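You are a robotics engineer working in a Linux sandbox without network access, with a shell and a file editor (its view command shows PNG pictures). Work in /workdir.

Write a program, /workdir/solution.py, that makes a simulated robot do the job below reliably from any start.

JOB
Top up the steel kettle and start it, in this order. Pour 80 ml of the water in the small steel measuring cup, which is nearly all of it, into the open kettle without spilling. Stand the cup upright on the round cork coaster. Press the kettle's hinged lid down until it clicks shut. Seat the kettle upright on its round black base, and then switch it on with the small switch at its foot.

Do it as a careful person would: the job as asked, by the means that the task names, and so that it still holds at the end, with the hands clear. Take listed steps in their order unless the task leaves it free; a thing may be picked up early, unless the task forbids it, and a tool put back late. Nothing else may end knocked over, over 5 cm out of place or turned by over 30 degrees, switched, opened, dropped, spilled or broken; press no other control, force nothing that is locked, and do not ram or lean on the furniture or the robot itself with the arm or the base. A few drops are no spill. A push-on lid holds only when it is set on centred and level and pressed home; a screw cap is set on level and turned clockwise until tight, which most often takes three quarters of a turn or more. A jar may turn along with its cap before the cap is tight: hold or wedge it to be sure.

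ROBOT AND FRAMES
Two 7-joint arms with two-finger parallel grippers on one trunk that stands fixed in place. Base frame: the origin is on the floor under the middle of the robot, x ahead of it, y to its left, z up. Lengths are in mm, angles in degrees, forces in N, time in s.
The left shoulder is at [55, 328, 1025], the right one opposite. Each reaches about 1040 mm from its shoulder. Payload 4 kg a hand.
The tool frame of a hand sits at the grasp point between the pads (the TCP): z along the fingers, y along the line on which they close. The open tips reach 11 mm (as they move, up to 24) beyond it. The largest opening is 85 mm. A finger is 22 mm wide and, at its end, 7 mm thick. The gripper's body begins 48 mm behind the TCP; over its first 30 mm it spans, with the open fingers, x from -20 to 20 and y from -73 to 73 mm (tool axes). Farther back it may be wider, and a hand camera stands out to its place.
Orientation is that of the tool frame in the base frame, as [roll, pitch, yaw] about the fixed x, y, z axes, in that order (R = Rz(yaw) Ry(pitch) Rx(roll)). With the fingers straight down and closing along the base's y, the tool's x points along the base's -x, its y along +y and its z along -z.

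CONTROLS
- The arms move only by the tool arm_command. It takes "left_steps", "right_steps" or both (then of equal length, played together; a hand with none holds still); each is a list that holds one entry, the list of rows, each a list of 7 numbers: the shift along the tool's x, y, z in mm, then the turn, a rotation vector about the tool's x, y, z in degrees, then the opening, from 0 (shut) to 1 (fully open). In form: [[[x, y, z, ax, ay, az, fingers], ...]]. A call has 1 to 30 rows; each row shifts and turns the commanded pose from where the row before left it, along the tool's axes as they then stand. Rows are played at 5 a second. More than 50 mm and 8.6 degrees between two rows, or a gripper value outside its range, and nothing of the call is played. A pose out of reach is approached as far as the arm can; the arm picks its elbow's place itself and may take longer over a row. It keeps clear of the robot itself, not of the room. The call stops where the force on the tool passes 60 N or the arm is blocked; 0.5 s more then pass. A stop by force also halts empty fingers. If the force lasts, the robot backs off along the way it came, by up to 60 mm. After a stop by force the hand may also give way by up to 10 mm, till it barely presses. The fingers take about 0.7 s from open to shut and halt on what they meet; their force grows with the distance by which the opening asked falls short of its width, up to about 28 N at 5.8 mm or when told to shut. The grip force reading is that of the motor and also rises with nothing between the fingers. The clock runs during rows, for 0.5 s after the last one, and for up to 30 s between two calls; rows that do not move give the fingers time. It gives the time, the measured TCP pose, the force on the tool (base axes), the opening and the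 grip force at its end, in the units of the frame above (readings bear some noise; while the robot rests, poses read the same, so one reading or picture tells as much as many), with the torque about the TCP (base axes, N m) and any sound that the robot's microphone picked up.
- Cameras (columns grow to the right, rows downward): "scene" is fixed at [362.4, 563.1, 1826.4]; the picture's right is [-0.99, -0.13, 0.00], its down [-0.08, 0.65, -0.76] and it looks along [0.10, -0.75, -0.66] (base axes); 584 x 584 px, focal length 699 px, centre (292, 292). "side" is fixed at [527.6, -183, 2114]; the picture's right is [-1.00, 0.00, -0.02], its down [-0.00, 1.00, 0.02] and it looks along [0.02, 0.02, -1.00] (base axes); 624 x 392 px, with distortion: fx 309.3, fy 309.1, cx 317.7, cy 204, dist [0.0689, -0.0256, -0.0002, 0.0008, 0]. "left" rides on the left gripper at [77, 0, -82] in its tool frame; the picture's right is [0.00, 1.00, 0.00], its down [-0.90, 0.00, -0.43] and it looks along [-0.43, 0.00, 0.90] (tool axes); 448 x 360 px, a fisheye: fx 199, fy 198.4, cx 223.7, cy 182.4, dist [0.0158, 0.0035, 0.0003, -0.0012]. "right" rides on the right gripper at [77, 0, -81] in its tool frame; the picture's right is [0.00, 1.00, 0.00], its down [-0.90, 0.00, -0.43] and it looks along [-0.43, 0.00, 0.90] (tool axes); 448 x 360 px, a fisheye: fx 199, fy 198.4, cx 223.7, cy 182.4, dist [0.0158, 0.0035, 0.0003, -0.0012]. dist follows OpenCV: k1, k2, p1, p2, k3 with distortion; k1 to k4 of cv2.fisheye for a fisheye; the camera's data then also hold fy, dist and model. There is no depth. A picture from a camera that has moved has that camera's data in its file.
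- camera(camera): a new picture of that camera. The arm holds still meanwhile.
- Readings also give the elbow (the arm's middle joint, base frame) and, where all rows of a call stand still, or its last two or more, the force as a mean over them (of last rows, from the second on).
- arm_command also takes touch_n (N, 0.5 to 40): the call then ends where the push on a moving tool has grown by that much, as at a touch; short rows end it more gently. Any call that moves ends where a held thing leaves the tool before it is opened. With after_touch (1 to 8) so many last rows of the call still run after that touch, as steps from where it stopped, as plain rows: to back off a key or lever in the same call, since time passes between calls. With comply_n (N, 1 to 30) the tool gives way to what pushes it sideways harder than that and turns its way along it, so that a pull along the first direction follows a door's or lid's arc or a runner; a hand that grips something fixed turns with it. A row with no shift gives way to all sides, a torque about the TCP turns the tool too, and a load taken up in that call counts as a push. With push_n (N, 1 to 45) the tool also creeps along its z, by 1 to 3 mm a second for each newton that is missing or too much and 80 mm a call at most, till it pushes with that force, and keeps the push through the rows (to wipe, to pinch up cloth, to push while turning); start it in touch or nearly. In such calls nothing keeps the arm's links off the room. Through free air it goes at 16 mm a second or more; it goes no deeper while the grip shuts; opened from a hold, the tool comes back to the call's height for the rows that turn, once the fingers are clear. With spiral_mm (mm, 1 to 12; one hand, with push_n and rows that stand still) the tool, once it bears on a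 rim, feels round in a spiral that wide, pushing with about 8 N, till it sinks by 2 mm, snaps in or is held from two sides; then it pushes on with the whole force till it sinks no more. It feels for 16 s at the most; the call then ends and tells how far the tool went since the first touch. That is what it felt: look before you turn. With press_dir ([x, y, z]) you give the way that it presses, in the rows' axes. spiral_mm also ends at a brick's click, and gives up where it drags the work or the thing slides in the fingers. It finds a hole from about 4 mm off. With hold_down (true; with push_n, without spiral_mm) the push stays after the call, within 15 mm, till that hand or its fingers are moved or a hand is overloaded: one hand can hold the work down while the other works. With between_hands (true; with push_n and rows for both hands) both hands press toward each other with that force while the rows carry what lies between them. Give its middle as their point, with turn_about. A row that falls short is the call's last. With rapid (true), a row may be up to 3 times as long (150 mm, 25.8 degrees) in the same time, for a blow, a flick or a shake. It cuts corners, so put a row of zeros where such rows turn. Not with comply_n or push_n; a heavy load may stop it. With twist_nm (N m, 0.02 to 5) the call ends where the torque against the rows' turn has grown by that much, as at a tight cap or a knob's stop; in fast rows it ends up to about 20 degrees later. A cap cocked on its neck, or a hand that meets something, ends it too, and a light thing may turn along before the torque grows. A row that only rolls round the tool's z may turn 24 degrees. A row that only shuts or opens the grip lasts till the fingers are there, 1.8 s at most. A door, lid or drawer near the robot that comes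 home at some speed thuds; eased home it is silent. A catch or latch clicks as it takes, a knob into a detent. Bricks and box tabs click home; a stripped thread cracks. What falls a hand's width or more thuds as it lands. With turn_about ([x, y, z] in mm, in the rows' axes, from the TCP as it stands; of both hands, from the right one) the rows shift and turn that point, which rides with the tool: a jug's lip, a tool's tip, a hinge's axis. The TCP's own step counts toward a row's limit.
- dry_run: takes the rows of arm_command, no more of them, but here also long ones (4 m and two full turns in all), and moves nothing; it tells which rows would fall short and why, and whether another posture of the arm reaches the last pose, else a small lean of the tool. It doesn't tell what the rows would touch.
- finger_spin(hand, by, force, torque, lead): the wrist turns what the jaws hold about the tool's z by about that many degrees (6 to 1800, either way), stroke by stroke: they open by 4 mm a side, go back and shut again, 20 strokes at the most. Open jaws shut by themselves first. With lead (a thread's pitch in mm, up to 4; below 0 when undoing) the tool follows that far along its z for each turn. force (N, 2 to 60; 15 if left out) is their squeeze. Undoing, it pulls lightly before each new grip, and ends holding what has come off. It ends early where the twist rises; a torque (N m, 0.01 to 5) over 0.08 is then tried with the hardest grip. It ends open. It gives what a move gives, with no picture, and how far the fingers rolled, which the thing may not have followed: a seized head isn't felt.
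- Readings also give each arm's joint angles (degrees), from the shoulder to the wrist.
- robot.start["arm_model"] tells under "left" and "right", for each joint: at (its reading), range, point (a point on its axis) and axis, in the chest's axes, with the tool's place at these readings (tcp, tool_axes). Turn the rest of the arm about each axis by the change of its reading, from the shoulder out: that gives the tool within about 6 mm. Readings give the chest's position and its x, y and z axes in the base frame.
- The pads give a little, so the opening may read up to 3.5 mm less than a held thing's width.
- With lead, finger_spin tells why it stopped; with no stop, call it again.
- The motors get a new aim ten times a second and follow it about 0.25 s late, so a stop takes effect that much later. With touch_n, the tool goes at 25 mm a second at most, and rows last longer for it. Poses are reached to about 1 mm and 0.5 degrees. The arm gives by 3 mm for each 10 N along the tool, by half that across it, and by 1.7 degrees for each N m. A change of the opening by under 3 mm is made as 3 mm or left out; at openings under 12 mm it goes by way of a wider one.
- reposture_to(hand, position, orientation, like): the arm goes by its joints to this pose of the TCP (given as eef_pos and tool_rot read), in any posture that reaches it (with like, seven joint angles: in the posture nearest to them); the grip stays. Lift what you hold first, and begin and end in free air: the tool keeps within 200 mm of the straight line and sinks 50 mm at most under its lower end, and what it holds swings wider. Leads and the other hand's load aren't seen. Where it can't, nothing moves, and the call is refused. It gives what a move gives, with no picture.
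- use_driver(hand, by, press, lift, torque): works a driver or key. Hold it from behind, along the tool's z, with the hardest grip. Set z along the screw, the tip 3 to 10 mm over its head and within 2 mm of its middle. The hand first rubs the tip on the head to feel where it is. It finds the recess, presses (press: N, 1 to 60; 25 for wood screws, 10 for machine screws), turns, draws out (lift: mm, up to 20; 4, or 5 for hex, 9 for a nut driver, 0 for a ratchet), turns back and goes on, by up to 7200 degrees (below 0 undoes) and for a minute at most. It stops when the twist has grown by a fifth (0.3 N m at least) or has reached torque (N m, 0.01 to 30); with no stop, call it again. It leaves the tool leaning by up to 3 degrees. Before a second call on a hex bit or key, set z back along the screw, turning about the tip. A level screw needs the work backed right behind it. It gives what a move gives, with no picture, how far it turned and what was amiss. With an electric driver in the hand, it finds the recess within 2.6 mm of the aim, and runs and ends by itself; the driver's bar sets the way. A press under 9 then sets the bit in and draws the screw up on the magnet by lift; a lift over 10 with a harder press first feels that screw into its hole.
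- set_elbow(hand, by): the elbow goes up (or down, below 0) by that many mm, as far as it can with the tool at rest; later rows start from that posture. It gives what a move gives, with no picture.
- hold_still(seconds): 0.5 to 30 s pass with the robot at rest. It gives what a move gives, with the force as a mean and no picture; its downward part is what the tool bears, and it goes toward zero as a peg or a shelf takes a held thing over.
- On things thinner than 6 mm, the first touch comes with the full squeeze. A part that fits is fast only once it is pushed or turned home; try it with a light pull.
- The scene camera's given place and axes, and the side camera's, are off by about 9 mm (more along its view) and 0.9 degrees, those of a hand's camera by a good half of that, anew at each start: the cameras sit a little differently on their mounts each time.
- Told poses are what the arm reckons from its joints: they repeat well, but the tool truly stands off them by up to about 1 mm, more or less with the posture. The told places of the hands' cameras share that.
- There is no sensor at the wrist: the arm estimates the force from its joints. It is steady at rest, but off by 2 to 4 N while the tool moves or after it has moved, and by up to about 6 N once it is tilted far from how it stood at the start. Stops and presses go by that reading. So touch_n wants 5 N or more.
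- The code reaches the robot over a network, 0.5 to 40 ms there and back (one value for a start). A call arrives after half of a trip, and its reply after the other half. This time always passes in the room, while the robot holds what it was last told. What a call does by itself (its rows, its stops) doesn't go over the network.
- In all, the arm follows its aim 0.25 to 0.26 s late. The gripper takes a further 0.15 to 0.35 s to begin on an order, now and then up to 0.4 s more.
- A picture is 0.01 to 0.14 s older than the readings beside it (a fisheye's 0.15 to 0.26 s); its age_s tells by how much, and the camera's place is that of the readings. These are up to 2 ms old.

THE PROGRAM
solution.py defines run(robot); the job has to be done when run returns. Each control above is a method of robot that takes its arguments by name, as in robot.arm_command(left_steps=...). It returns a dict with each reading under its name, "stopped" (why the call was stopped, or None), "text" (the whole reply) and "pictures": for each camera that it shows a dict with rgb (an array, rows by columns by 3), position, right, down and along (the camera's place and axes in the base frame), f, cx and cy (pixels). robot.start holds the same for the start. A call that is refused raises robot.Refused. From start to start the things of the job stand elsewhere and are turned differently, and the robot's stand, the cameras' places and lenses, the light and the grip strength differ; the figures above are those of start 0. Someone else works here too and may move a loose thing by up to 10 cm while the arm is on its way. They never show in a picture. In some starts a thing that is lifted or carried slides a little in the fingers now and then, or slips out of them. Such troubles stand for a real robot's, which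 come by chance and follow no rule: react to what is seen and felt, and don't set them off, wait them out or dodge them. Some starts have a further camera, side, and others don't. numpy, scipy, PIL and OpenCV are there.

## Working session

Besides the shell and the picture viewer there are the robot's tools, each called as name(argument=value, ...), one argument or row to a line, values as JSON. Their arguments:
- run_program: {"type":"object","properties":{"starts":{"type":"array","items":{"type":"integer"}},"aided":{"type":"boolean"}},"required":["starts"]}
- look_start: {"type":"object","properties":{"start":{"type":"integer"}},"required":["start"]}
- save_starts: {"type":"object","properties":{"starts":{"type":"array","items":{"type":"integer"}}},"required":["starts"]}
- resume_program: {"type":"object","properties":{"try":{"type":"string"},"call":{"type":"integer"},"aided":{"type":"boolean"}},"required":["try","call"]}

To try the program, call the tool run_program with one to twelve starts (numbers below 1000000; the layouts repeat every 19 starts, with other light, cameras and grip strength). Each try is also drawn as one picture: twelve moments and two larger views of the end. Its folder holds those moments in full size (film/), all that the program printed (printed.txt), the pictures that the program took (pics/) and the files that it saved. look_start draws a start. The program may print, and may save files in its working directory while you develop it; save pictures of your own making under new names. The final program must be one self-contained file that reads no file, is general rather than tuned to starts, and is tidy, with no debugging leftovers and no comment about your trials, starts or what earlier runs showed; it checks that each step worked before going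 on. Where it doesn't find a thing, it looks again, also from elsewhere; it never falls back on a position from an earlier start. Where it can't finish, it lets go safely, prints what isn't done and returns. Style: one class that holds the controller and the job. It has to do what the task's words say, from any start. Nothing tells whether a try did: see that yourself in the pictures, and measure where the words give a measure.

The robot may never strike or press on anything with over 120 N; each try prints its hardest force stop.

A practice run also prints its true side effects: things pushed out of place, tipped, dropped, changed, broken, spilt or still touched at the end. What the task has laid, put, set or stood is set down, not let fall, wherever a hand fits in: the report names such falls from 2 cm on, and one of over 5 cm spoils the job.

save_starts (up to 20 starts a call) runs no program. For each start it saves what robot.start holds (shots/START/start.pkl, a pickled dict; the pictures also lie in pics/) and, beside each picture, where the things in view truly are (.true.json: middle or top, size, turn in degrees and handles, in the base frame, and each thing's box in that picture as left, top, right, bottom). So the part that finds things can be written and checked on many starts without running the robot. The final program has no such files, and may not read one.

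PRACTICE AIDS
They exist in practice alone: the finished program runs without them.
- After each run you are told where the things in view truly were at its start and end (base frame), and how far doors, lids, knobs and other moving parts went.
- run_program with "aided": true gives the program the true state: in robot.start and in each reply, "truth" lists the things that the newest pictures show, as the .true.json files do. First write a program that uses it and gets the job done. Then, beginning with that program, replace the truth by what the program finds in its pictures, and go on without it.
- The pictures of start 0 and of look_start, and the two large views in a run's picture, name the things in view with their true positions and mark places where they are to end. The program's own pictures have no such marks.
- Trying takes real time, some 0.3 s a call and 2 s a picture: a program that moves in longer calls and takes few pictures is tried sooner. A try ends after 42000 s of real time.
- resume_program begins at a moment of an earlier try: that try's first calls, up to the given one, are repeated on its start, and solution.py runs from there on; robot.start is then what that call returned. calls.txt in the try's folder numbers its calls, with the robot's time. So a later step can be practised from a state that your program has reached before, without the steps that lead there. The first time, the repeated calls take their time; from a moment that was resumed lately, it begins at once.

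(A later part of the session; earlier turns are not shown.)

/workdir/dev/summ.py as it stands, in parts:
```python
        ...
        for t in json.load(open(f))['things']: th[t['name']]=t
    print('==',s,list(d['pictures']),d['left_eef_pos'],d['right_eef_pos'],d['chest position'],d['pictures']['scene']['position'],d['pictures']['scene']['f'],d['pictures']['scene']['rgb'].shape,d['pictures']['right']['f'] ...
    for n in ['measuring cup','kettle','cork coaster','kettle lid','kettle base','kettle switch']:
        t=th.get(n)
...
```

View /workdir/dev/m0.jpg

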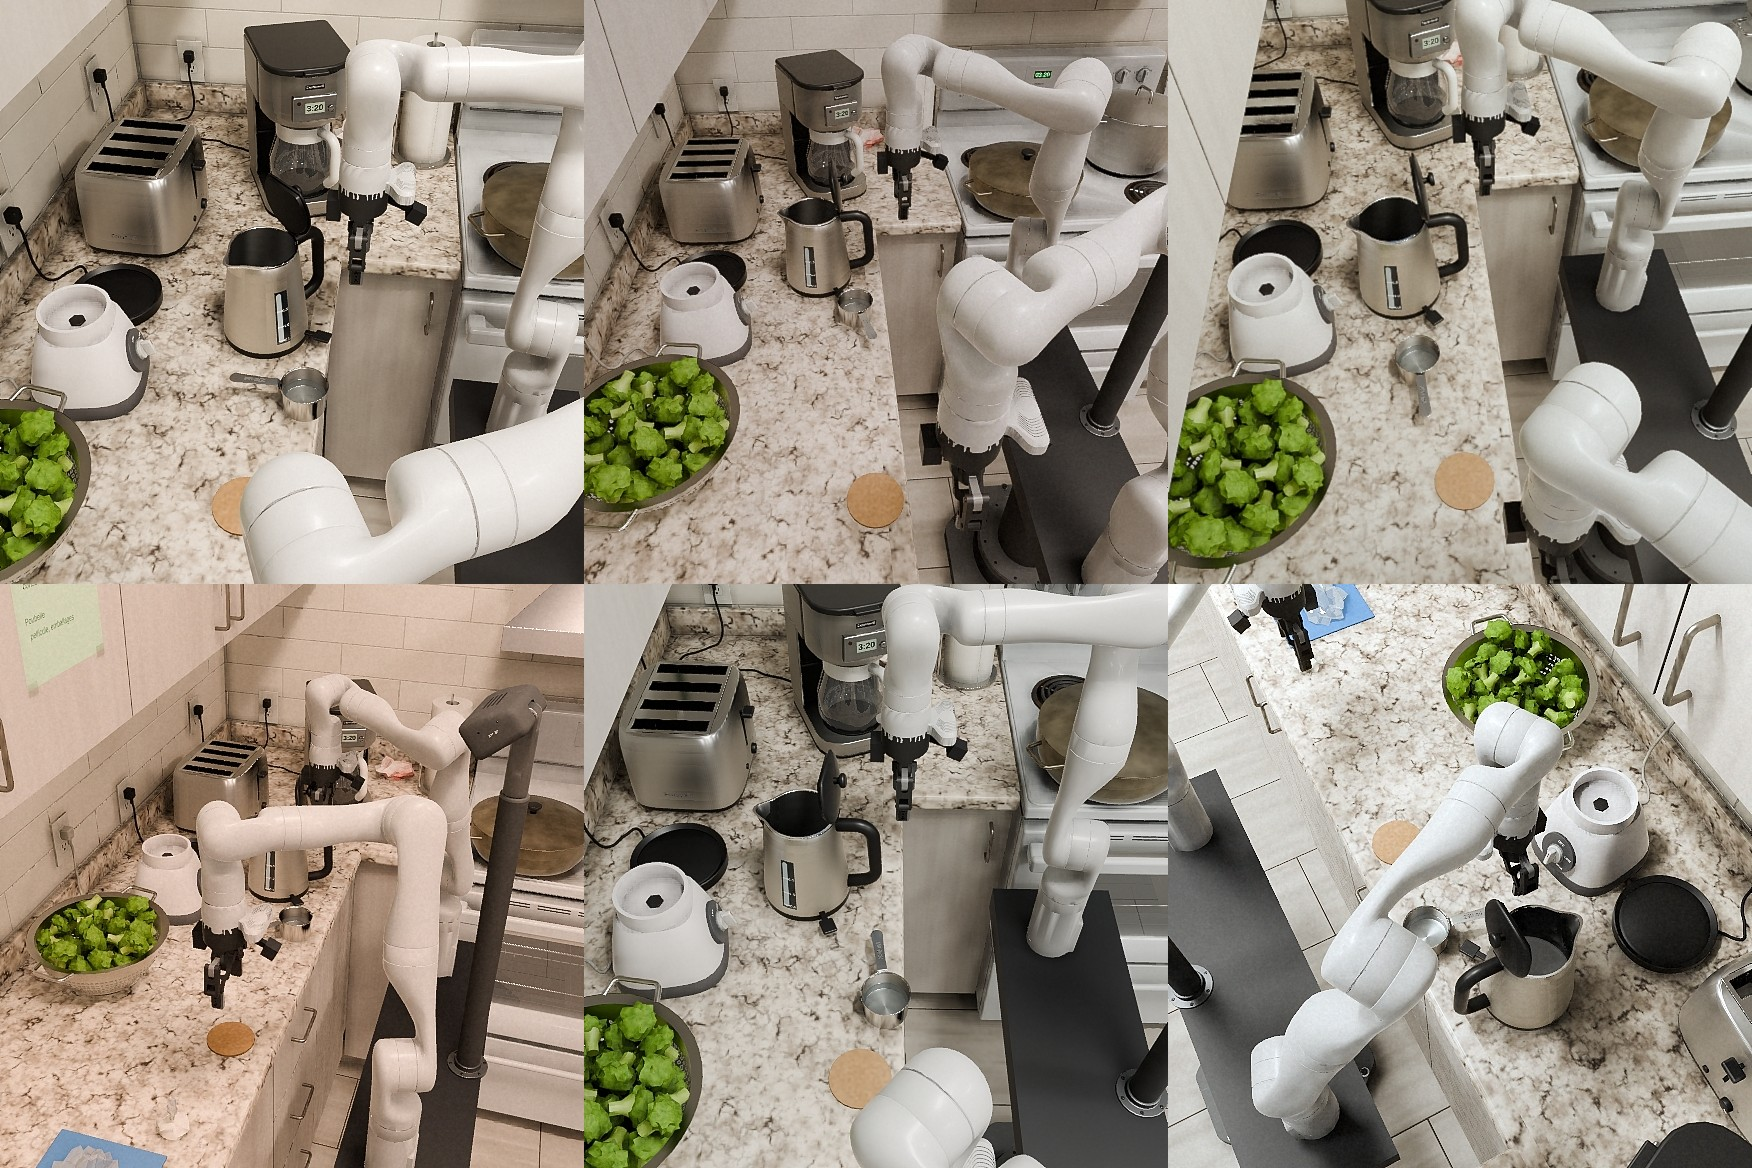

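View /workdir/dev/m6.jpg

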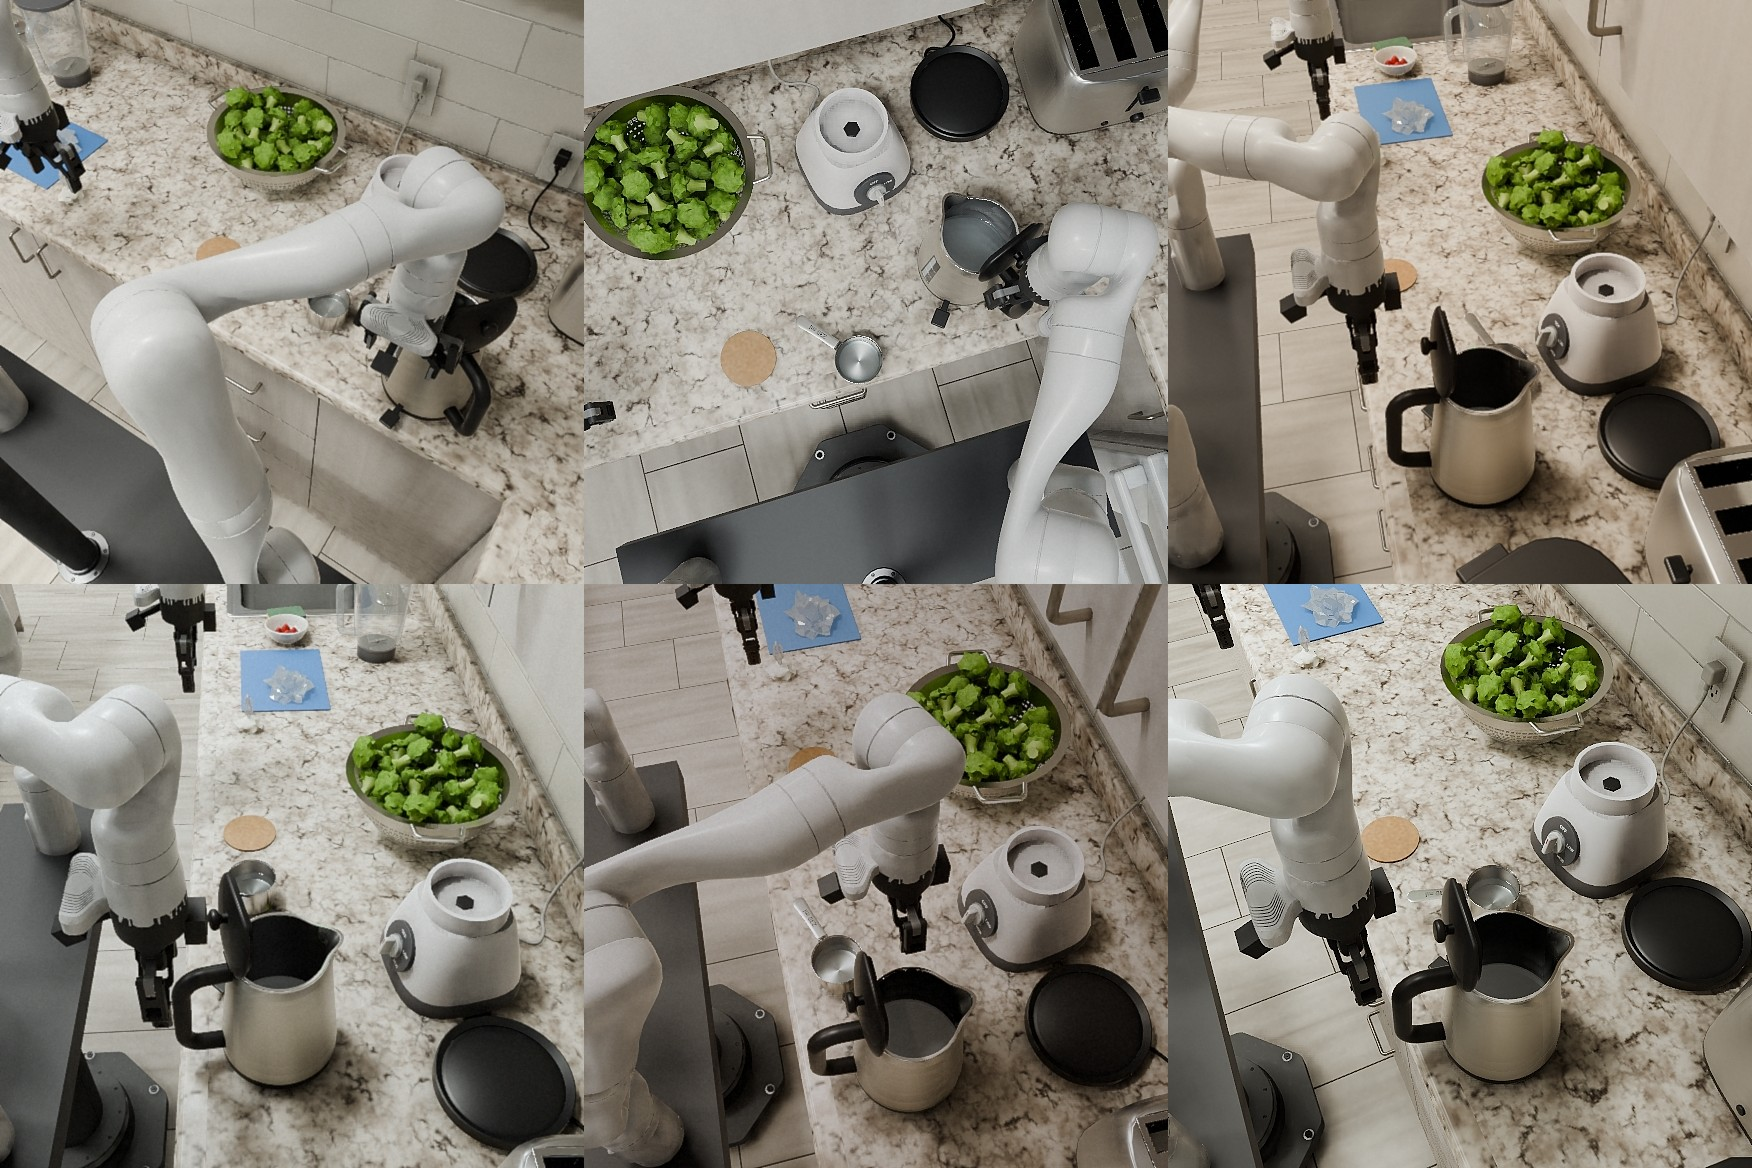

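View /workdir/dev/m12.jpg

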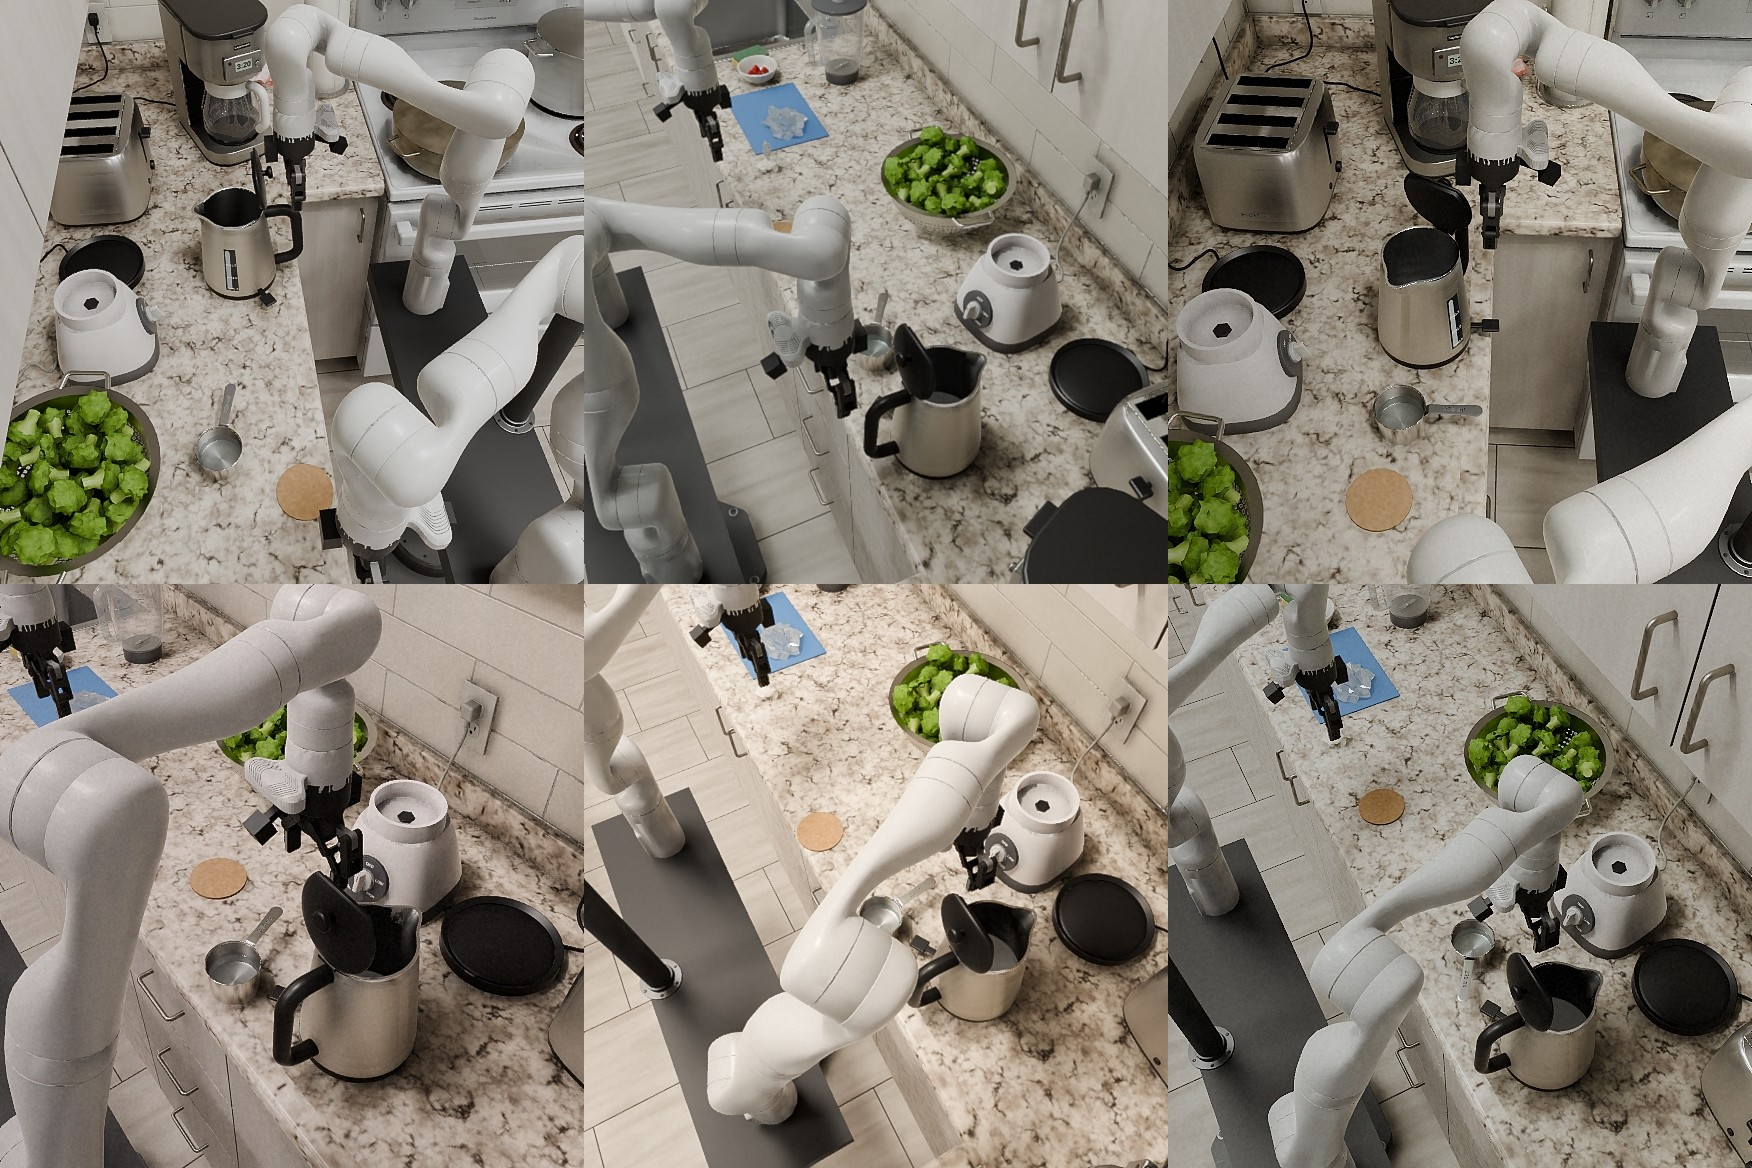

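```bash
cd /workdir; cat > dev/lib0.py <<'E'
import pickle
import numpy as np
import cv2
from scipy.spatial.transform import Rotation as Rot

UP = np.array([0, 0, 1.0])
def unit(v):
    v = np.asarray(v, float); return v / np.linalg.norm(v)
def heading(deg):
    a = np.radians(deg); return np.array([np.cos(a), np.sin(a), 0.0])
def turn(axis, deg):
    return Rot.from_rotvec(unit(axis) * np.radians(deg)).as_matrix()
def tool_axes(az, lean, flip=False):
    """fingers point down, leaning so that the wrist lies toward azimuth az; camera on the az side (below) unless flip"""
    h = heading(az); a = np.radians(lean)
    z = -UP * np.cos(a) - h * np.sin(a)
    x = h * np.cos(a) - UP * np.sin(a)
    if flip: x = -x
    return np.column_stack([x, np.cross(z, x), z])

class Dev:
    def __init__(s, robot):
        s.r = robot; s.last = robot.start
        s.grip = {h: min(1.0, robot.start[h + '_grip_width'] / 85) for h in ('left', 'right')}
        s.truth = {}; s.n = 0; s.note(robot.start); s.shots = []
    def note(s, rep):
        s.last = rep
        tr = rep.get('truth')
        if tr:
            if isinstance(tr, dict): tr = tr.get('things', [])
            for t in tr: s.truth[t['name']] = t
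        return rep
    def pose(s, h):
        return np.array(s.last[h + '_eef_pos'], float), Rot.from_euler('xyz', s.last[h + '_tool_rot'], degrees=True).as_matrix()
    def show(s, h, tag=''):
        l = s.last
        print(tag, 't', l['time_s'], 'pos', l[h+'_eef_pos'], 'rot', l[h+'_tool_rot'], 'F', l[h+'_wrist_force'], 'T', l[h+'_ft_torque'], 'w', l[h+'_grip_width'], l[h+'_finger_force'], 'q', l[h+'_joint angles'], 'stop', l['stopped'], [x for x in l['text'].split('\n') if 'sound' in x or 'hear' in x])
    def rows(s, h, way, step=40, ang=7):
        p, R = s.pose(h); out = []
        for p1, R1 in way:
            p1 = np.asarray(p1, float)
            rv = Rot.from_matrix(R.T @ R1).as_rotvec()
            n = max(1, int(np.ceil(max(np.linalg.norm(p1 - p) / step, np.degrees(np.linalg.norm(rv)) / ang))))
            d = (p1 - p) / n
            for i in range(n):
                out.append([*map(float, R.T @ d), *map(float, np.degrees(rv / n)), float(s.grip[h])])
                R = R @ Rot.from_rotvec(rv / n).as_matrix()
            p = p1
        return out
    def play(s, h, rows, **kw):
        for i in range(0, len(rows), 30):
            s.note(s.r.arm_command(**{h + '_steps': [rows[i:i + 30]]}, **kw))
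            if s.last['stopped']: print('STOP', s.last['stopped']); break
        return s.last
    def go(s, h, p, R=None, step=40, ang=7, **kw):
        if R is None: R = s.pose(h)[1]
        return s.play(h, s.rows(h, [(p, R)], step, ang), **kw)
    def fingers(s, h, w, n=1):
        s.grip[h] = w / 85
        return s.play(h, [[0, 0, 0, 0, 0, 0, w / 85]] * n)
    def repost(s, h, p, R, like=None):
        kw = {} if like is None else {'like': [float(x) for x in like]}
        return s.note(s.r.reposture_to(hand=h, position=[float(x) for x in p], orientation=[float(x) for x in Rot.from_matrix(R).as_euler('xyz', degrees=True)], **kw))
    def snap(s, cam, tag=''):
        rep = s.r.camera(camera=cam)
        tr = rep.get('truth')
        keep = s.last
        s.note(rep)
        if 'left_eef_pos' not in rep: s.last = keep
        pic = rep['pictures'][cam]
        s.shots.append(dict(tag=tag, cam=cam, pic=pic, truth=dict(s.truth), read={k: v for k, v in s.last.items() if k not in ('pictures', 'truth')}))
        return pic
    def dump(s):
        pickle.dump(s.shots, open('shots.pkl', 'wb'))
E
cat > dev/e1.py <<'E'
def run(robot):
    d = Dev(robot)
    print(robot.start.keys()); print(robot.start.get('truth'))
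    print([m for m in dir(robot) if not m.startswith('_')])
    try:
        h='left'
        cup=d.truth['measuring cup']; c=np.array(cup['centre'])-43.5*heading(cup['yaw'])
        R=tool_axes(180,0)
        r=d.go(h,[c[0]+20,c[1]+150,1130],R); print(r.keys(), r['text'], list(r.get('pictures',{})))
        d.snap(h); print(d.last['text'])
        d.go(h,[c[0]+20,c[1]+30,1130],R); d.show(h); d.snap(h)
        d.go(h,[c[0]+20,c[1]+30,1030],R); d.show(h); d.snap(h)
        d.go(h,[c[0]+30,c[1],995],R); d.show(h); d.snap(h)
        d.go(h,[c[0]+20,c[1]+30,1130],R); d.show(h)
        print(robot.dry_run(left_steps=[d.rows(h,[([c[0]+300,c[1]-200,1330],R)])])['text'])
        R=tool_axes(110,50,True)
        try:
            d.repost(h,[450,0,1100],R); d.show(h); d.snap(h); d.snap('scene')
            d.go(h,[500,-100,1100],R); d.show(h); d.snap(h)
        except robot.Refused as e: print('refused',e)
        d.snap('side')
    finally:
        d.dump()
E
cat dev/lib0.py dev/e1.py > solution.py
```

```text
(no output)
```

run_program(
  starts=[2],
  aided=true,
)

```text
start 2: the program ran to its end; ended at 13 s after 16 calls; force stops 0; side effects: none; picture: runs/002_start2/film.png
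truly, at the start (base frame, mm): measuring cup middle [513.0, -23.0, 940.0], turned 94.0 degrees; kettle middle [511.0, -257.0, 1012.0], turned -176.0 degrees; cork coaster middle [454.0, 152.0, 916.0], turned -113.0 degrees; kettle lid middle [489.0, -259.0, 1170.0], turned to 81.9 degrees (shut 0.0, open 82.0); kettle base top [791.0, -366.0, 931.0], turned 180.0 degrees; kettle switch middle [481.0, -162.0, 936.0], turned to -0.0 degrees (shut 0.0, open 14.0); knotted salt sachet middle [475.0, 485.0, 955.0], turned 180.0 degrees; broccoli floret middle [682.0, 187.0, 1052.0], turned -104.0 degrees; blender base dial middle [667.0, -182.0, 984.0], turned to 0.0 degrees (shut 0.0, open 140.0); coffee maker brew button middle [410.0, -700.0, 1186.0], slid to -0.0 (shut 0.0, open 3.0); broccoli floret middle [702.0, 208.0, 1008.0], turned -107.0 degrees; broccoli floret middle [683.0, 151.0, 1013.0], turned -31.0 degrees; broccoli floret middle [741.0, 216.0, 1027.0], turned 177.0 degrees; broccoli floret middle [725.0, 164.0, 1038.0], turned 90.0 degrees; broccoli floret middle [707.0, 172.0, 971.0], turned 115.0 degrees; broccoli floret middle [712.0, 116.0, 1032.0], turned -129.0 degrees
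truly, at the end (base frame, mm): measuring cup middle [513.0, -23.0, 940.0], turned 94.0 degrees; kettle middle [511.0, -257.0, 1012.0], turned -176.0 degrees; cork coaster middle [454.0, 152.0, 916.0], turned -113.0 degrees; kettle lid middle [489.0, -259.0, 1170.0], turned to 81.9 degrees (shut 0.0, open 82.0); kettle base top [791.0, -366.0, 931.0], turned 180.0 degrees; kettle switch middle [481.0, -162.0, 936.0], turned to -0.0 degrees (shut 0.0, open 14.0); blender base dial middle [667.0, -182.0, 984.0], turned to 0.0 degrees (shut 0.0, open 140.0); broccoli floret middle [711.0, 71.0, 1022.0], turned 12.0 degrees; broccoli floret middle [741.0, 44.0, 1037.0], turned 105.0 degrees; blender base middle [765.0, -165.0, 996.0], turned -80.0 degrees; broccoli floret middle [712.0, 116.0, 1032.0], turned -129.0 degrees; broccoli floret middle [700.0, 107.0, 988.0], turned 165.0 degrees; broccoli floret middle [730.0, 72.0, 981.0], turned -123.0 degrees; broccoli floret middle [774.0, 46.0, 1005.0], turned -75.0 degrees; broccoli floret middle [683.0, 151.0, 1013.0], turned -31.0 degrees; broccoli floret middle [682.0, 187.0, 1052.0], turned -104.0 degrees
truly, parts that move: kettle lid turns from 0 (shut) to 82 (open) degrees: 81.9 at the start, 81.9 to 81.9 on the way, 81.9 at the end; kettle switch turns from 0 (shut) to 14 (open) degrees: -0 at the start, -0 to -0 on the way, -0 at the end; blender base dial turns from 0 (shut) to 140 (open) degrees: 0 at the start, 0 to 0 on the way, 0 at the end; coffee maker brew button slides from 0 (shut) to 3 (open) mm: -0 at the start, -0 to -0 on the way, -0 at the end
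11, 0.06]
right_grip_width: 85.3
right_finger_force: 0.0
right_joint angles: [-109.3, -21.0, -77.1, 89.9, -20.7, 94.8, -148.8]
right_elbow: [101.9, -178.9, 1414.9]
left joints allow a turn about the tool's z of: [50.0, -300.0]
chest position: [-0.1, -0.1, 1024.8]
chest axes: [[1.0, 0.0, 0.0], [0.0, 1.0, 0.0], [0.0, 0.0, 1.0]] []
time_s: 2.6
left_eef_pos: [525.2, 102.1, 1130.2]
left_tool_rot: [-180.0, 0.1, -179.9]
left_wrist_force: [0.1, -0.1, 0.6]
left_ft_torque: [-0.1, 0.02, -0.22]
left_grip_width: 85.3
left_finger_force: 0.1
left_joint angles: [175.5, -48.1, 90.3, 53.3, 54.3, 113.3, 123.6]
left_elbow: [369.1, 343.1, 1310.0]
left hand out of reach, approached as far as the arm can: row 8 (row 8: joint 1 at its end (1 is at the shoulder); short by 22.0 mm and 0.0 degrees)
right_eef_pos: [373.1, -334.9, 1129.3]
right_tool_rot: [179.9, 0.0, -180.0]
right_wrist_force: [-0.5, -0.6, 0.4]
right_ft_torque: [0.12, -0.11, 0.06]
right_grip_width: 85.3
right_finger_force: 0.0
right_joint angles: [-109.3, -21.0, -77.1, 89.9, -20.7, 94.8, -148.8]
right_elbow: [101.9, -178.9, 1414.9]
left joints allow a turn about the tool's z of: [50.0, -300.0]
chest position: [-0.1, -0.1, 1024.8]
chest axes: [[1.0, 0.0, 0.0], [0.0, 1.0, 0.0], [0.0, 0.0, 1.0]]
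 t 3.4 pos [525.9, 101.6, 1130.2] rot [-179.5, 0.0, -179.9] F [0.8, 0.7, 1.7] T [-0.2, 0.11, -0.16] w 85.3 0.1 q [175.2, -48.2, 90.1, 53.3, 54.1, 113.0, 123.7] stop None []
 t 4.1 pos [526.8, 99.4, 1129.3] rot [-179.5, 0.0, -179.4] F [1.0, 0.5, 0.2] T [-0.14, 0.17, -0.11] w 85.3 0.1 q [175.6, -48.3, 90.3, 53.0, 54.2, 113.0, 123.2] stop None []
 t 4.8 pos [526.6, 98.4, 1127.1] rot [-179.6, 0.0, -179.4] F [-0.3, -0.5, 0.7] T [0.02, 0.0, -0.16] w 85.3 0.0 q [175.6, -48.5, 90.3, 53.4, 54.2, 112.7, 123.0] stop None []
 t 5.6 pos [527.4, 97.0, 1128.0] rot [-179.0, 0.5, -179.4] F [0.5, -0.4, 0.2] T [0.0, 0.07, -0.19] w 85.3 0.0 q [175.2, -48.3, 90.0, 53.8, 54.2, 112.1, 122.8] stop None []
left hand would fall short: row 1, 2, 3, 4, 5, 6, 7, 8, 9, 10, 11, 12, 13 (row 1: joint 1 at its end (1 is at the shoulder); short by 38.0 mm and 0.0 degrees; no clear posture reaches the last pose from here)
 t 11.6 pos [449.7, 0.1, 1100.2] rot [-179.7, -50.0, -70.3] F [-1.4, -1.2, 1.3] T [0.07, -0.09, 0.13] w 85.3 0.2 q [133.0, -34.7, 83.1, 112.4, 21.2, 26.5, 18.7] stop None []
 t 12.7 pos [500.1, -100.4, 1100.0] rot [179.6, -49.8, -69.6] F [-0.3, 1.0, 1.9] T [-0.07, 0.01, -0.1] w 85.3 0.0 q [160.2, -35.3, 103.5, 97.6, 24.0, 26.9, 14.1] stop None []
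```

```bash
cd /workdir; ls -R runs/002_start2 | head -60; head -c 5000 runs/002_start2/printed.txt; cat runs/002_start2/calls.txt; python3 - <<'E'
import pickle
for s in range(19):
    d=pickle.load(open(f'shots/{s}/start.pkl','rb'))
    print(s,d['left_joint angles'],d['right_joint angles'],d['right_tool_rot'])
E
```

```text
runs/002_start2:
calls.txt
film
film.png
pics
printed.txt
shots.pkl
solution.py

runs/002_start2/film:
00_0s.png
01_0s.png
02_6s.png
03_6s.png
04_6s.png
05_12s.png
06_12s.png
07_12s.png
08_12s.png
09_12s.png
10_13s.png
11_13s.png

runs/002_start2/pics:
000_left.json
000_left.png
000_right.json
000_right.png
000_scene.json
000_scene.png
000_side.json
000_side.png
002_left.json
002_left.png
004_left.json
004_left.png
006_left.json
006_left.png
008_left.json
008_left.png
014_left.json
014_left.png
015_scene.json
015_scene.png
017_left.json
017_left.png
018_side.json
018_side.png
dict_keys(['stopped', 'text', 'time_s', 'left_eef_pos', 'left_tool_rot', 'left_wrist_force', 'left_ft_torque', 'left_grip_width', 'left_finger_force', 'left_joint angles', 'left_elbow', 'right_eef_pos', 'right_tool_rot', 'right_wrist_force', 'right_ft_torque', 'right_grip_width', 'right_finger_force', 'right_joint angles', 'right_elbow', 'chest position', 'chest axes', 'truth', 'pictures', 'arm_model'])
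[{'name': 'measuring cup', 'centre': [513.0, -23.0, 940.0], 'size': [165.0, 78.0, 52.0], 'yaw': 94.0, 'tilt': 0, 'foot_top_z': [914.0, 966.0], 'handles': [[510.0, 26.0, 964.0]]}, {'name': 'kettle', 'centre': [511.0, -257.0, 1012.0], 'size': [219.0, 156.0, 196.0], 'yaw': -176.0, 'tilt': 0, 'foot_top_z': [914.0, 1110.0], 'handles': [[417.0, -263.0, 1027.0]]}, {'name': 'cork coaster', 'centre': [454.0, 152.0, 916.0], 'size': [96.0, 96.0, 5.0], 'yaw': -113.0, 'tilt': 0, 'foot_top_z': [914.0, 919.0]}, {'name': 'kettle lid', 'centre': [489.0, -259.0, 1170.0], 'handles': [[468.0, -260.0, 1190.0]], 'moves': 'turns', 'axis': [0.06, -1.0, 0.0], 'pivot': [481.0, -259.0, 1113.0], 'now': 81.9, 'shut_open': [0.0, 82.0]}, {'name': 'kettle base', 'top': [791.0, -366.0, 931.0], 'size': [20.0, 20.0], 'yaw': 180.0}, {'name': 'kettle switch', 'centre': [481.0, -162.0, 936.0], 'handles': [[478.0, -158.0, 940.0]], 'moves': 'turns', 'axis': [-0.83, -0.55, 0.0], 'pivot': [502.0, -195.0, 936.0], 'now': -0.0, 'shut_open': [0.0, 14.0]}, {'name': 'knotted salt sachet', 'centre': [475.0, 485.0, 955.0], 'size': [65.0, 55.0, 82.0], 'yaw': 180.0, 'tilt': 0, 'foot_top_z': [914.0, 996.0]}, {'name': 'broccoli floret', 'centre': [682.0, 187.0, 1052.0], 'size': [57.0, 52.0, 55.0], 'yaw': -104.0, 'tilt': 61, 'foot_top_z': [1006.0, 1099.0]}, {'name': 'blender base dial', 'centre': [667.0, -182.0, 984.0], 'handles': [[659.0, -184.0, 986.0]], 'moves': 'turns', 'axis': [0.95, 0.17, -0.28], 'pivot': [676.0, -181.0, 981.0], 'now': 0.0, 'shut_open': [0.0, 140.0]}, {'name': 'coffee maker brew button', 'centre': [410.0, -700.0, 1186.0], 'handles': [[409.0, -696.0, 1186.0]], 'moves': 'slides', 'axis': [0.37, -0.93, 0.0], 'now': -0.0, 'shut_open': [0.0, 3.0]}, {'name': 'broccoli floret', 'centre': [702.0, 208.0, 1008.0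], 'size': [57.0, 52.0, 55.0], 'yaw': -107.0, 'tilt': 34, 'foot_top_z': [968.0, 1048.0]}, {'name': 'broccoli floret', 'centre': [683.0, 151.0, 1013.0], 'size': [57.0, 52.0, 55.0], 'yaw': -31.0, 'tilt': 73, 'foot_top_z': [973.0, 1053.0]}, {'name': 'broccoli floret', 'centre': [741.0, 216.0, 1027.0], 'size': [57.0, 52.0, 55.0], 'yaw': 177.0, 'tilt': 75, 'foot_top_z': [988.0, 1066.0]}, {'name': 'broccoli floret', 'centre': [725.0, 164.0, 1038.0], 'size': [57.0, 52.0, 55.0], 'yaw': 90.0, 'tilt': 111, 'foot_top_z': [992.0, 1084.0]}, {'name': 'broccoli floret', 'centre': [707.0, 172.0, 971.0], 'size': [57.0, 52.0, 55.0], 'yaw': 115.0, 'tilt': 17, 'foot_top_z': [935.0, 1006.0]}, {'name': 'broccoli floret', 'centre': [712.0, 116.0, 1032.0], 'size': [57.0, 52.0, 55.0], 'yaw': -129.0, 'tilt': 48, 'foot_top_z': [985.0, 1079.0]}]
['Refused', 'start']
dict_keys(['stopped', 'text', 'time_s', 'left_eef_pos', 'left_tool_rot', 'left_wrist_force', 'left_ft_torque', 'left_grip_width', 'left_finger_force', 'left_joint angles', 'left_elbow', 'left hand out of reach, approached as far as the arm can', 'right_eef_pos', 'right_tool_rot', 'right_wrist_force', 'right_ft_torque', 'right_grip_width', 'right_finger_force', 'right_joint angles', 'right_elbow', "left joints allow a turn about the tool's z of", 'chest position', 'chest axes', 'truth', 'pictures']) time_s: 2.6
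left_eef_pos: [525.2, 102.1, 1130.2]
left_tool_rot: [-180.0, 0.1, -179.9]
left_wrist_force: [0.1, -0.1, 0.6]
left_ft_torque: [-0.1, 0.02, -0.22]
left_grip_width: 85.3
left_finger_force: 0.1
left_joint angles: [175.5, -48.1, 90.3, 53.3, 54.3, 113.3, 123.6]
left_elbow: [369.1, 343.1, 1310.0]
left hand out of reach, approached as far as the arm can: row 8 (row 8: joint 1 at its end (1 is at the shoulder); short by 22.0 mm and 0.0 degrees)
right_eef_pos: [373.1, -334.9, 1129.3]
right_tool_rot: [179.9, 0.0, -180.0]
right_wrist_force: [-0.5, -0.6, 0.4]
right_ft_torque: [0.12, -0.11, 0.06]
right_grip_width: 85.3
right_finger_force: 0.0
right_joint angles: [-109.3, -21.0, -77.1, 89.9, -20.7, 94.8, -148.8]
right_elbow: [101.9, -178.9, 1414.9]
left joints allow a turn about the tool's z of: [50.0, -300.0]
chest position: [-0.1, -0.1, 1024.8]
chest axes: [[1.0, 0.0, 0.0], [0.0, 1.0, 0.0], [0.0, 0.0, 1.0]] []
time_s: 2.6
left_eef_pos: [525.2, 102.1, 1130.2]
left_tool_rot: [-180.0, 0.1, -179.9]
left_wrist_force: [0.1, -0.1, 0.6]
left_ft_torque: [-0.1, 0.02, -0.22]
left_grip_width: 85.3
left_finger_force: 0.1
left_joint angles: [175.5, -48.1, 90.3, 53.3, 54.3, 113.3, 123.6]
left_elbow: [369.1, 343.1, 1310.0]
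left hand out of reach, approached as far as the arm can: row 8 (row 8: joint 1 at its end (1 is at the shoulder); short by 22.0 mm and 0.0 degrees)
right_eef_pos: [373.1, -334.9, 1129.3]
right_tool_rot: [179.9,1 2.6 s arm_command
2 2.7 s camera
3 3.4 s arm_command
4 3.4 s camera
5 4.1 s arm_command
6 4.1 s camera
7 4.8 s arm_command
8 4.9 s camera
9 5.6 s arm_command
10 5.6 s dry_run
11 11.6 s reposture_to
12 11.6 s camera
13 11.6 s camera
14 12.7 s arm_command
15 12.7 s camera
16 12.8 s camera
0 [-107.5, -17.4, -80.6, 89.8, -17.2, 92.9, -153.5] [80.7, -7.4, 74.2, 92.9, 7.1, 89.1, 173.2] [180.0, 0.0, 179.9]
1 [-107.8, -18.5, -79.4, 89.9, -18.2, 93.4, -151.7] [-108.7, -20.1, -78.0, 89.8, -19.6, 94.2, -150.1] [-179.9, 0.0, -180.0]
2 [112.0, -36.7, 64.1, 92.8, 33.6, 102.8, 135.0] [-109.3, -21.0, -77.1, 89.9, -20.7, 94.8, -148.8] [179.9, 0.0, -180.0]
3 [-108.6, -19.8, -78.3, 89.9, -19.4, 94.1, -150.5] [-108.8, -20.2, -78.1, 89.9, -19.8, 94.1, -150.0] [180.0, 0.1, 180.0]
4 [109.9, -34.2, 65.8, 92.8, 31.5, 100.9, 138.2] [80.8, -7.3, 74.3, 92.9, 7.1, 89.1, 173.2] [180.0, 0.1, 179.9]
5 [-109.6, -21.5, -76.8, 89.9, -21.1, 94.9, -148.2] [-19.6, 25.2, -55.9, 69.5, 20.8, 95.2, 148.4] [179.9, 0.1, 179.9]
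6 [-63.9, 35.0, -110.0, 89.8, 33.4, 101.4, 137.2] [-108.3, -18.8, -79.4, 89.9, -18.5, 93.6, -151.7] [179.9, 0.0, -180.0]
7 [104.8, -28.4, 69.7, 92.9, 26.6, 96.9, 145.8] [-107.8, -18.2, -79.9, 89.8, -17.9, 93.2, -152.5] [-180.0, 0.1, -179.9]
8 [-63.8, 35.0, -110.0, 89.8, 33.4, 101.5, 137.2] [-108.3, -18.7, -79.3, 89.9, -18.6, 93.6, -151.7] [179.9, 0.0, -180.0]
9 [-108.0, -18.6, -79.3, 89.9, -18.4, 93.5, -151.9] [-108.7, -20.1, -78.0, 89.8, -19.7, 94.1, -150.1] [-179.9, 0.1, -180.0]
10 [-106.7, -15.6, -82.3, 89.8, -15.5, 92.1, -155.9] [-7.3, 20.1, -32.3, 69.7, 10.4, 93.3, 157.2] [179.9, -0.2, -180.0]
11 [-107.2, -16.8, -81.1, 89.8, -16.6, 92.6, -154.3] [-107.6, -17.4, -80.7, 89.8, -17.1, 92.8, -153.8] [-179.9, 0.1, 179.8]
12 [-109.7, -22.0, -76.4, 89.8, -21.4, 95.2, -147.6] [-109.2, -21.1, -77.1, 89.9, -20.6, 94.7, -148.8] [180.0, 0.0, -180.0]
13 [-63.9, 35.1, -110.1, 89.9, 33.4, 101.4, 137.2] [-108.3, -18.7, -79.3, 89.9, -18.6, 93.6, -151.6] [179.9, 0.0, 180.0]
14 [-108.4, -19.4, -78.7, 89.8, -19.1, 93.9, -150.9] [-107.9, -18.2, -79.9, 89.9, -18.0, 93.2, -152.5] [180.0, 0.1, -179.9]
15 [-68.6, 28.1, -104.2, 89.8, 27.4, 96.8, 146.1] [1.0, 18.2, -18.8, 70.3, 5.8, 92.4, 161.4] [179.9, 0.0, -180.0]
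16 [-109.4, -21.5, -76.6, 89.8, -21.1, 94.9, -148.2] [-21.0, 26.4, -59.4, 69.4, 22.6, 95.8, 146.9] [179.9, 0.0, 180.0]
17 [-106.9, -15.6, -82.4, 89.9, -15.5, 92.1, -155.9] [-7.4, 19.9, -32.3, 69.9, 10.5, 92.9, 157.2] [180.0, 0.0, 180.0]
18 [-108.0, -18.6, -79.3, 89.8, -18.3, 93.4, -151.9] [-108.7, -20.1, -78.0, 89.9, -19.7, 94.1, -150.1] [180.0, 0.1, 180.0]
```

View /workdir/runs/002_start2/film.png

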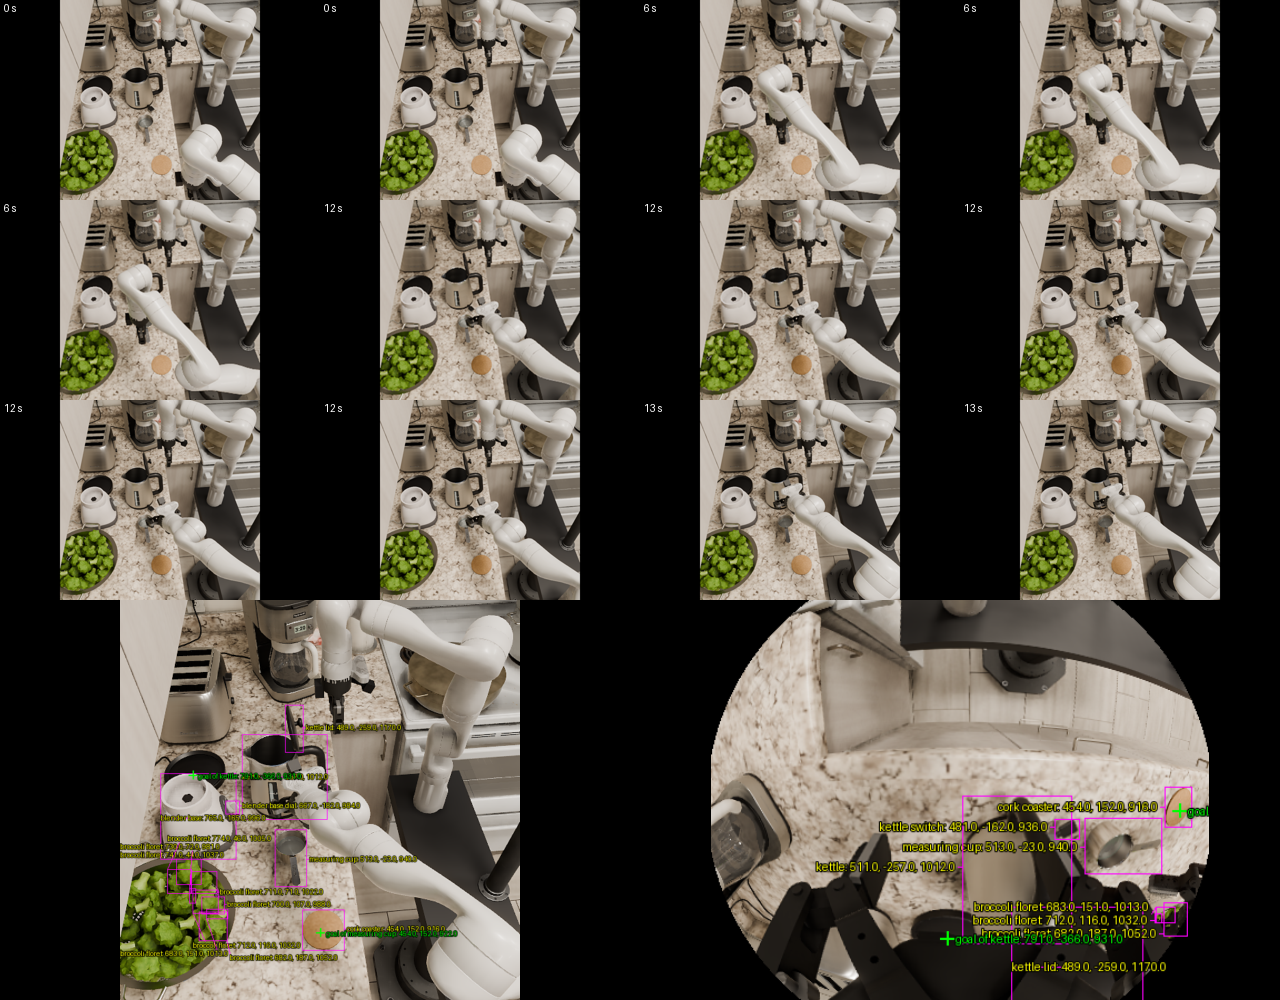

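```bash
cd /workdir; cat > dev/mont.py <<'E'
import sys,cv2,numpy as np
out=sys.argv[1]; cols=int(sys.argv[2]); sc=float(sys.argv[3])
ims=[cv2.imread(f) for f in sys.argv[4:]]
ims=[cv2.resize(i,None,fx=sc,fy=sc,interpolation=cv2.INTER_CUBIC) for i in ims]
H=max(i.shape[0] for i in ims);W=max(i.shape[1] for i in ims)
t=[]
for i,f in zip(ims,sys.argv[4:]):
    a=np.zeros((H,W,3),np.uint8);a[:i.shape[0],:i.shape[1]]=i
    cv2.putText(a,'/'.join(f.split('/')[-3::2]),(3,14),0,0.45,(0,255,255),1);t.append(a)
while len(t)%cols:t.append(np.zeros((H,W,3),np.uint8))
cv2.imwrite(out,np.vstack([np.hstack(t[k:k+cols]) for k in range(0,len(t),cols)]),[1,92])
E
python3 dev/mont.py dev/a.jpg 2 1.8 runs/002_start2/pics/{000_right,002_left,014_left,017_left}.png
```

```text
(no output)
```

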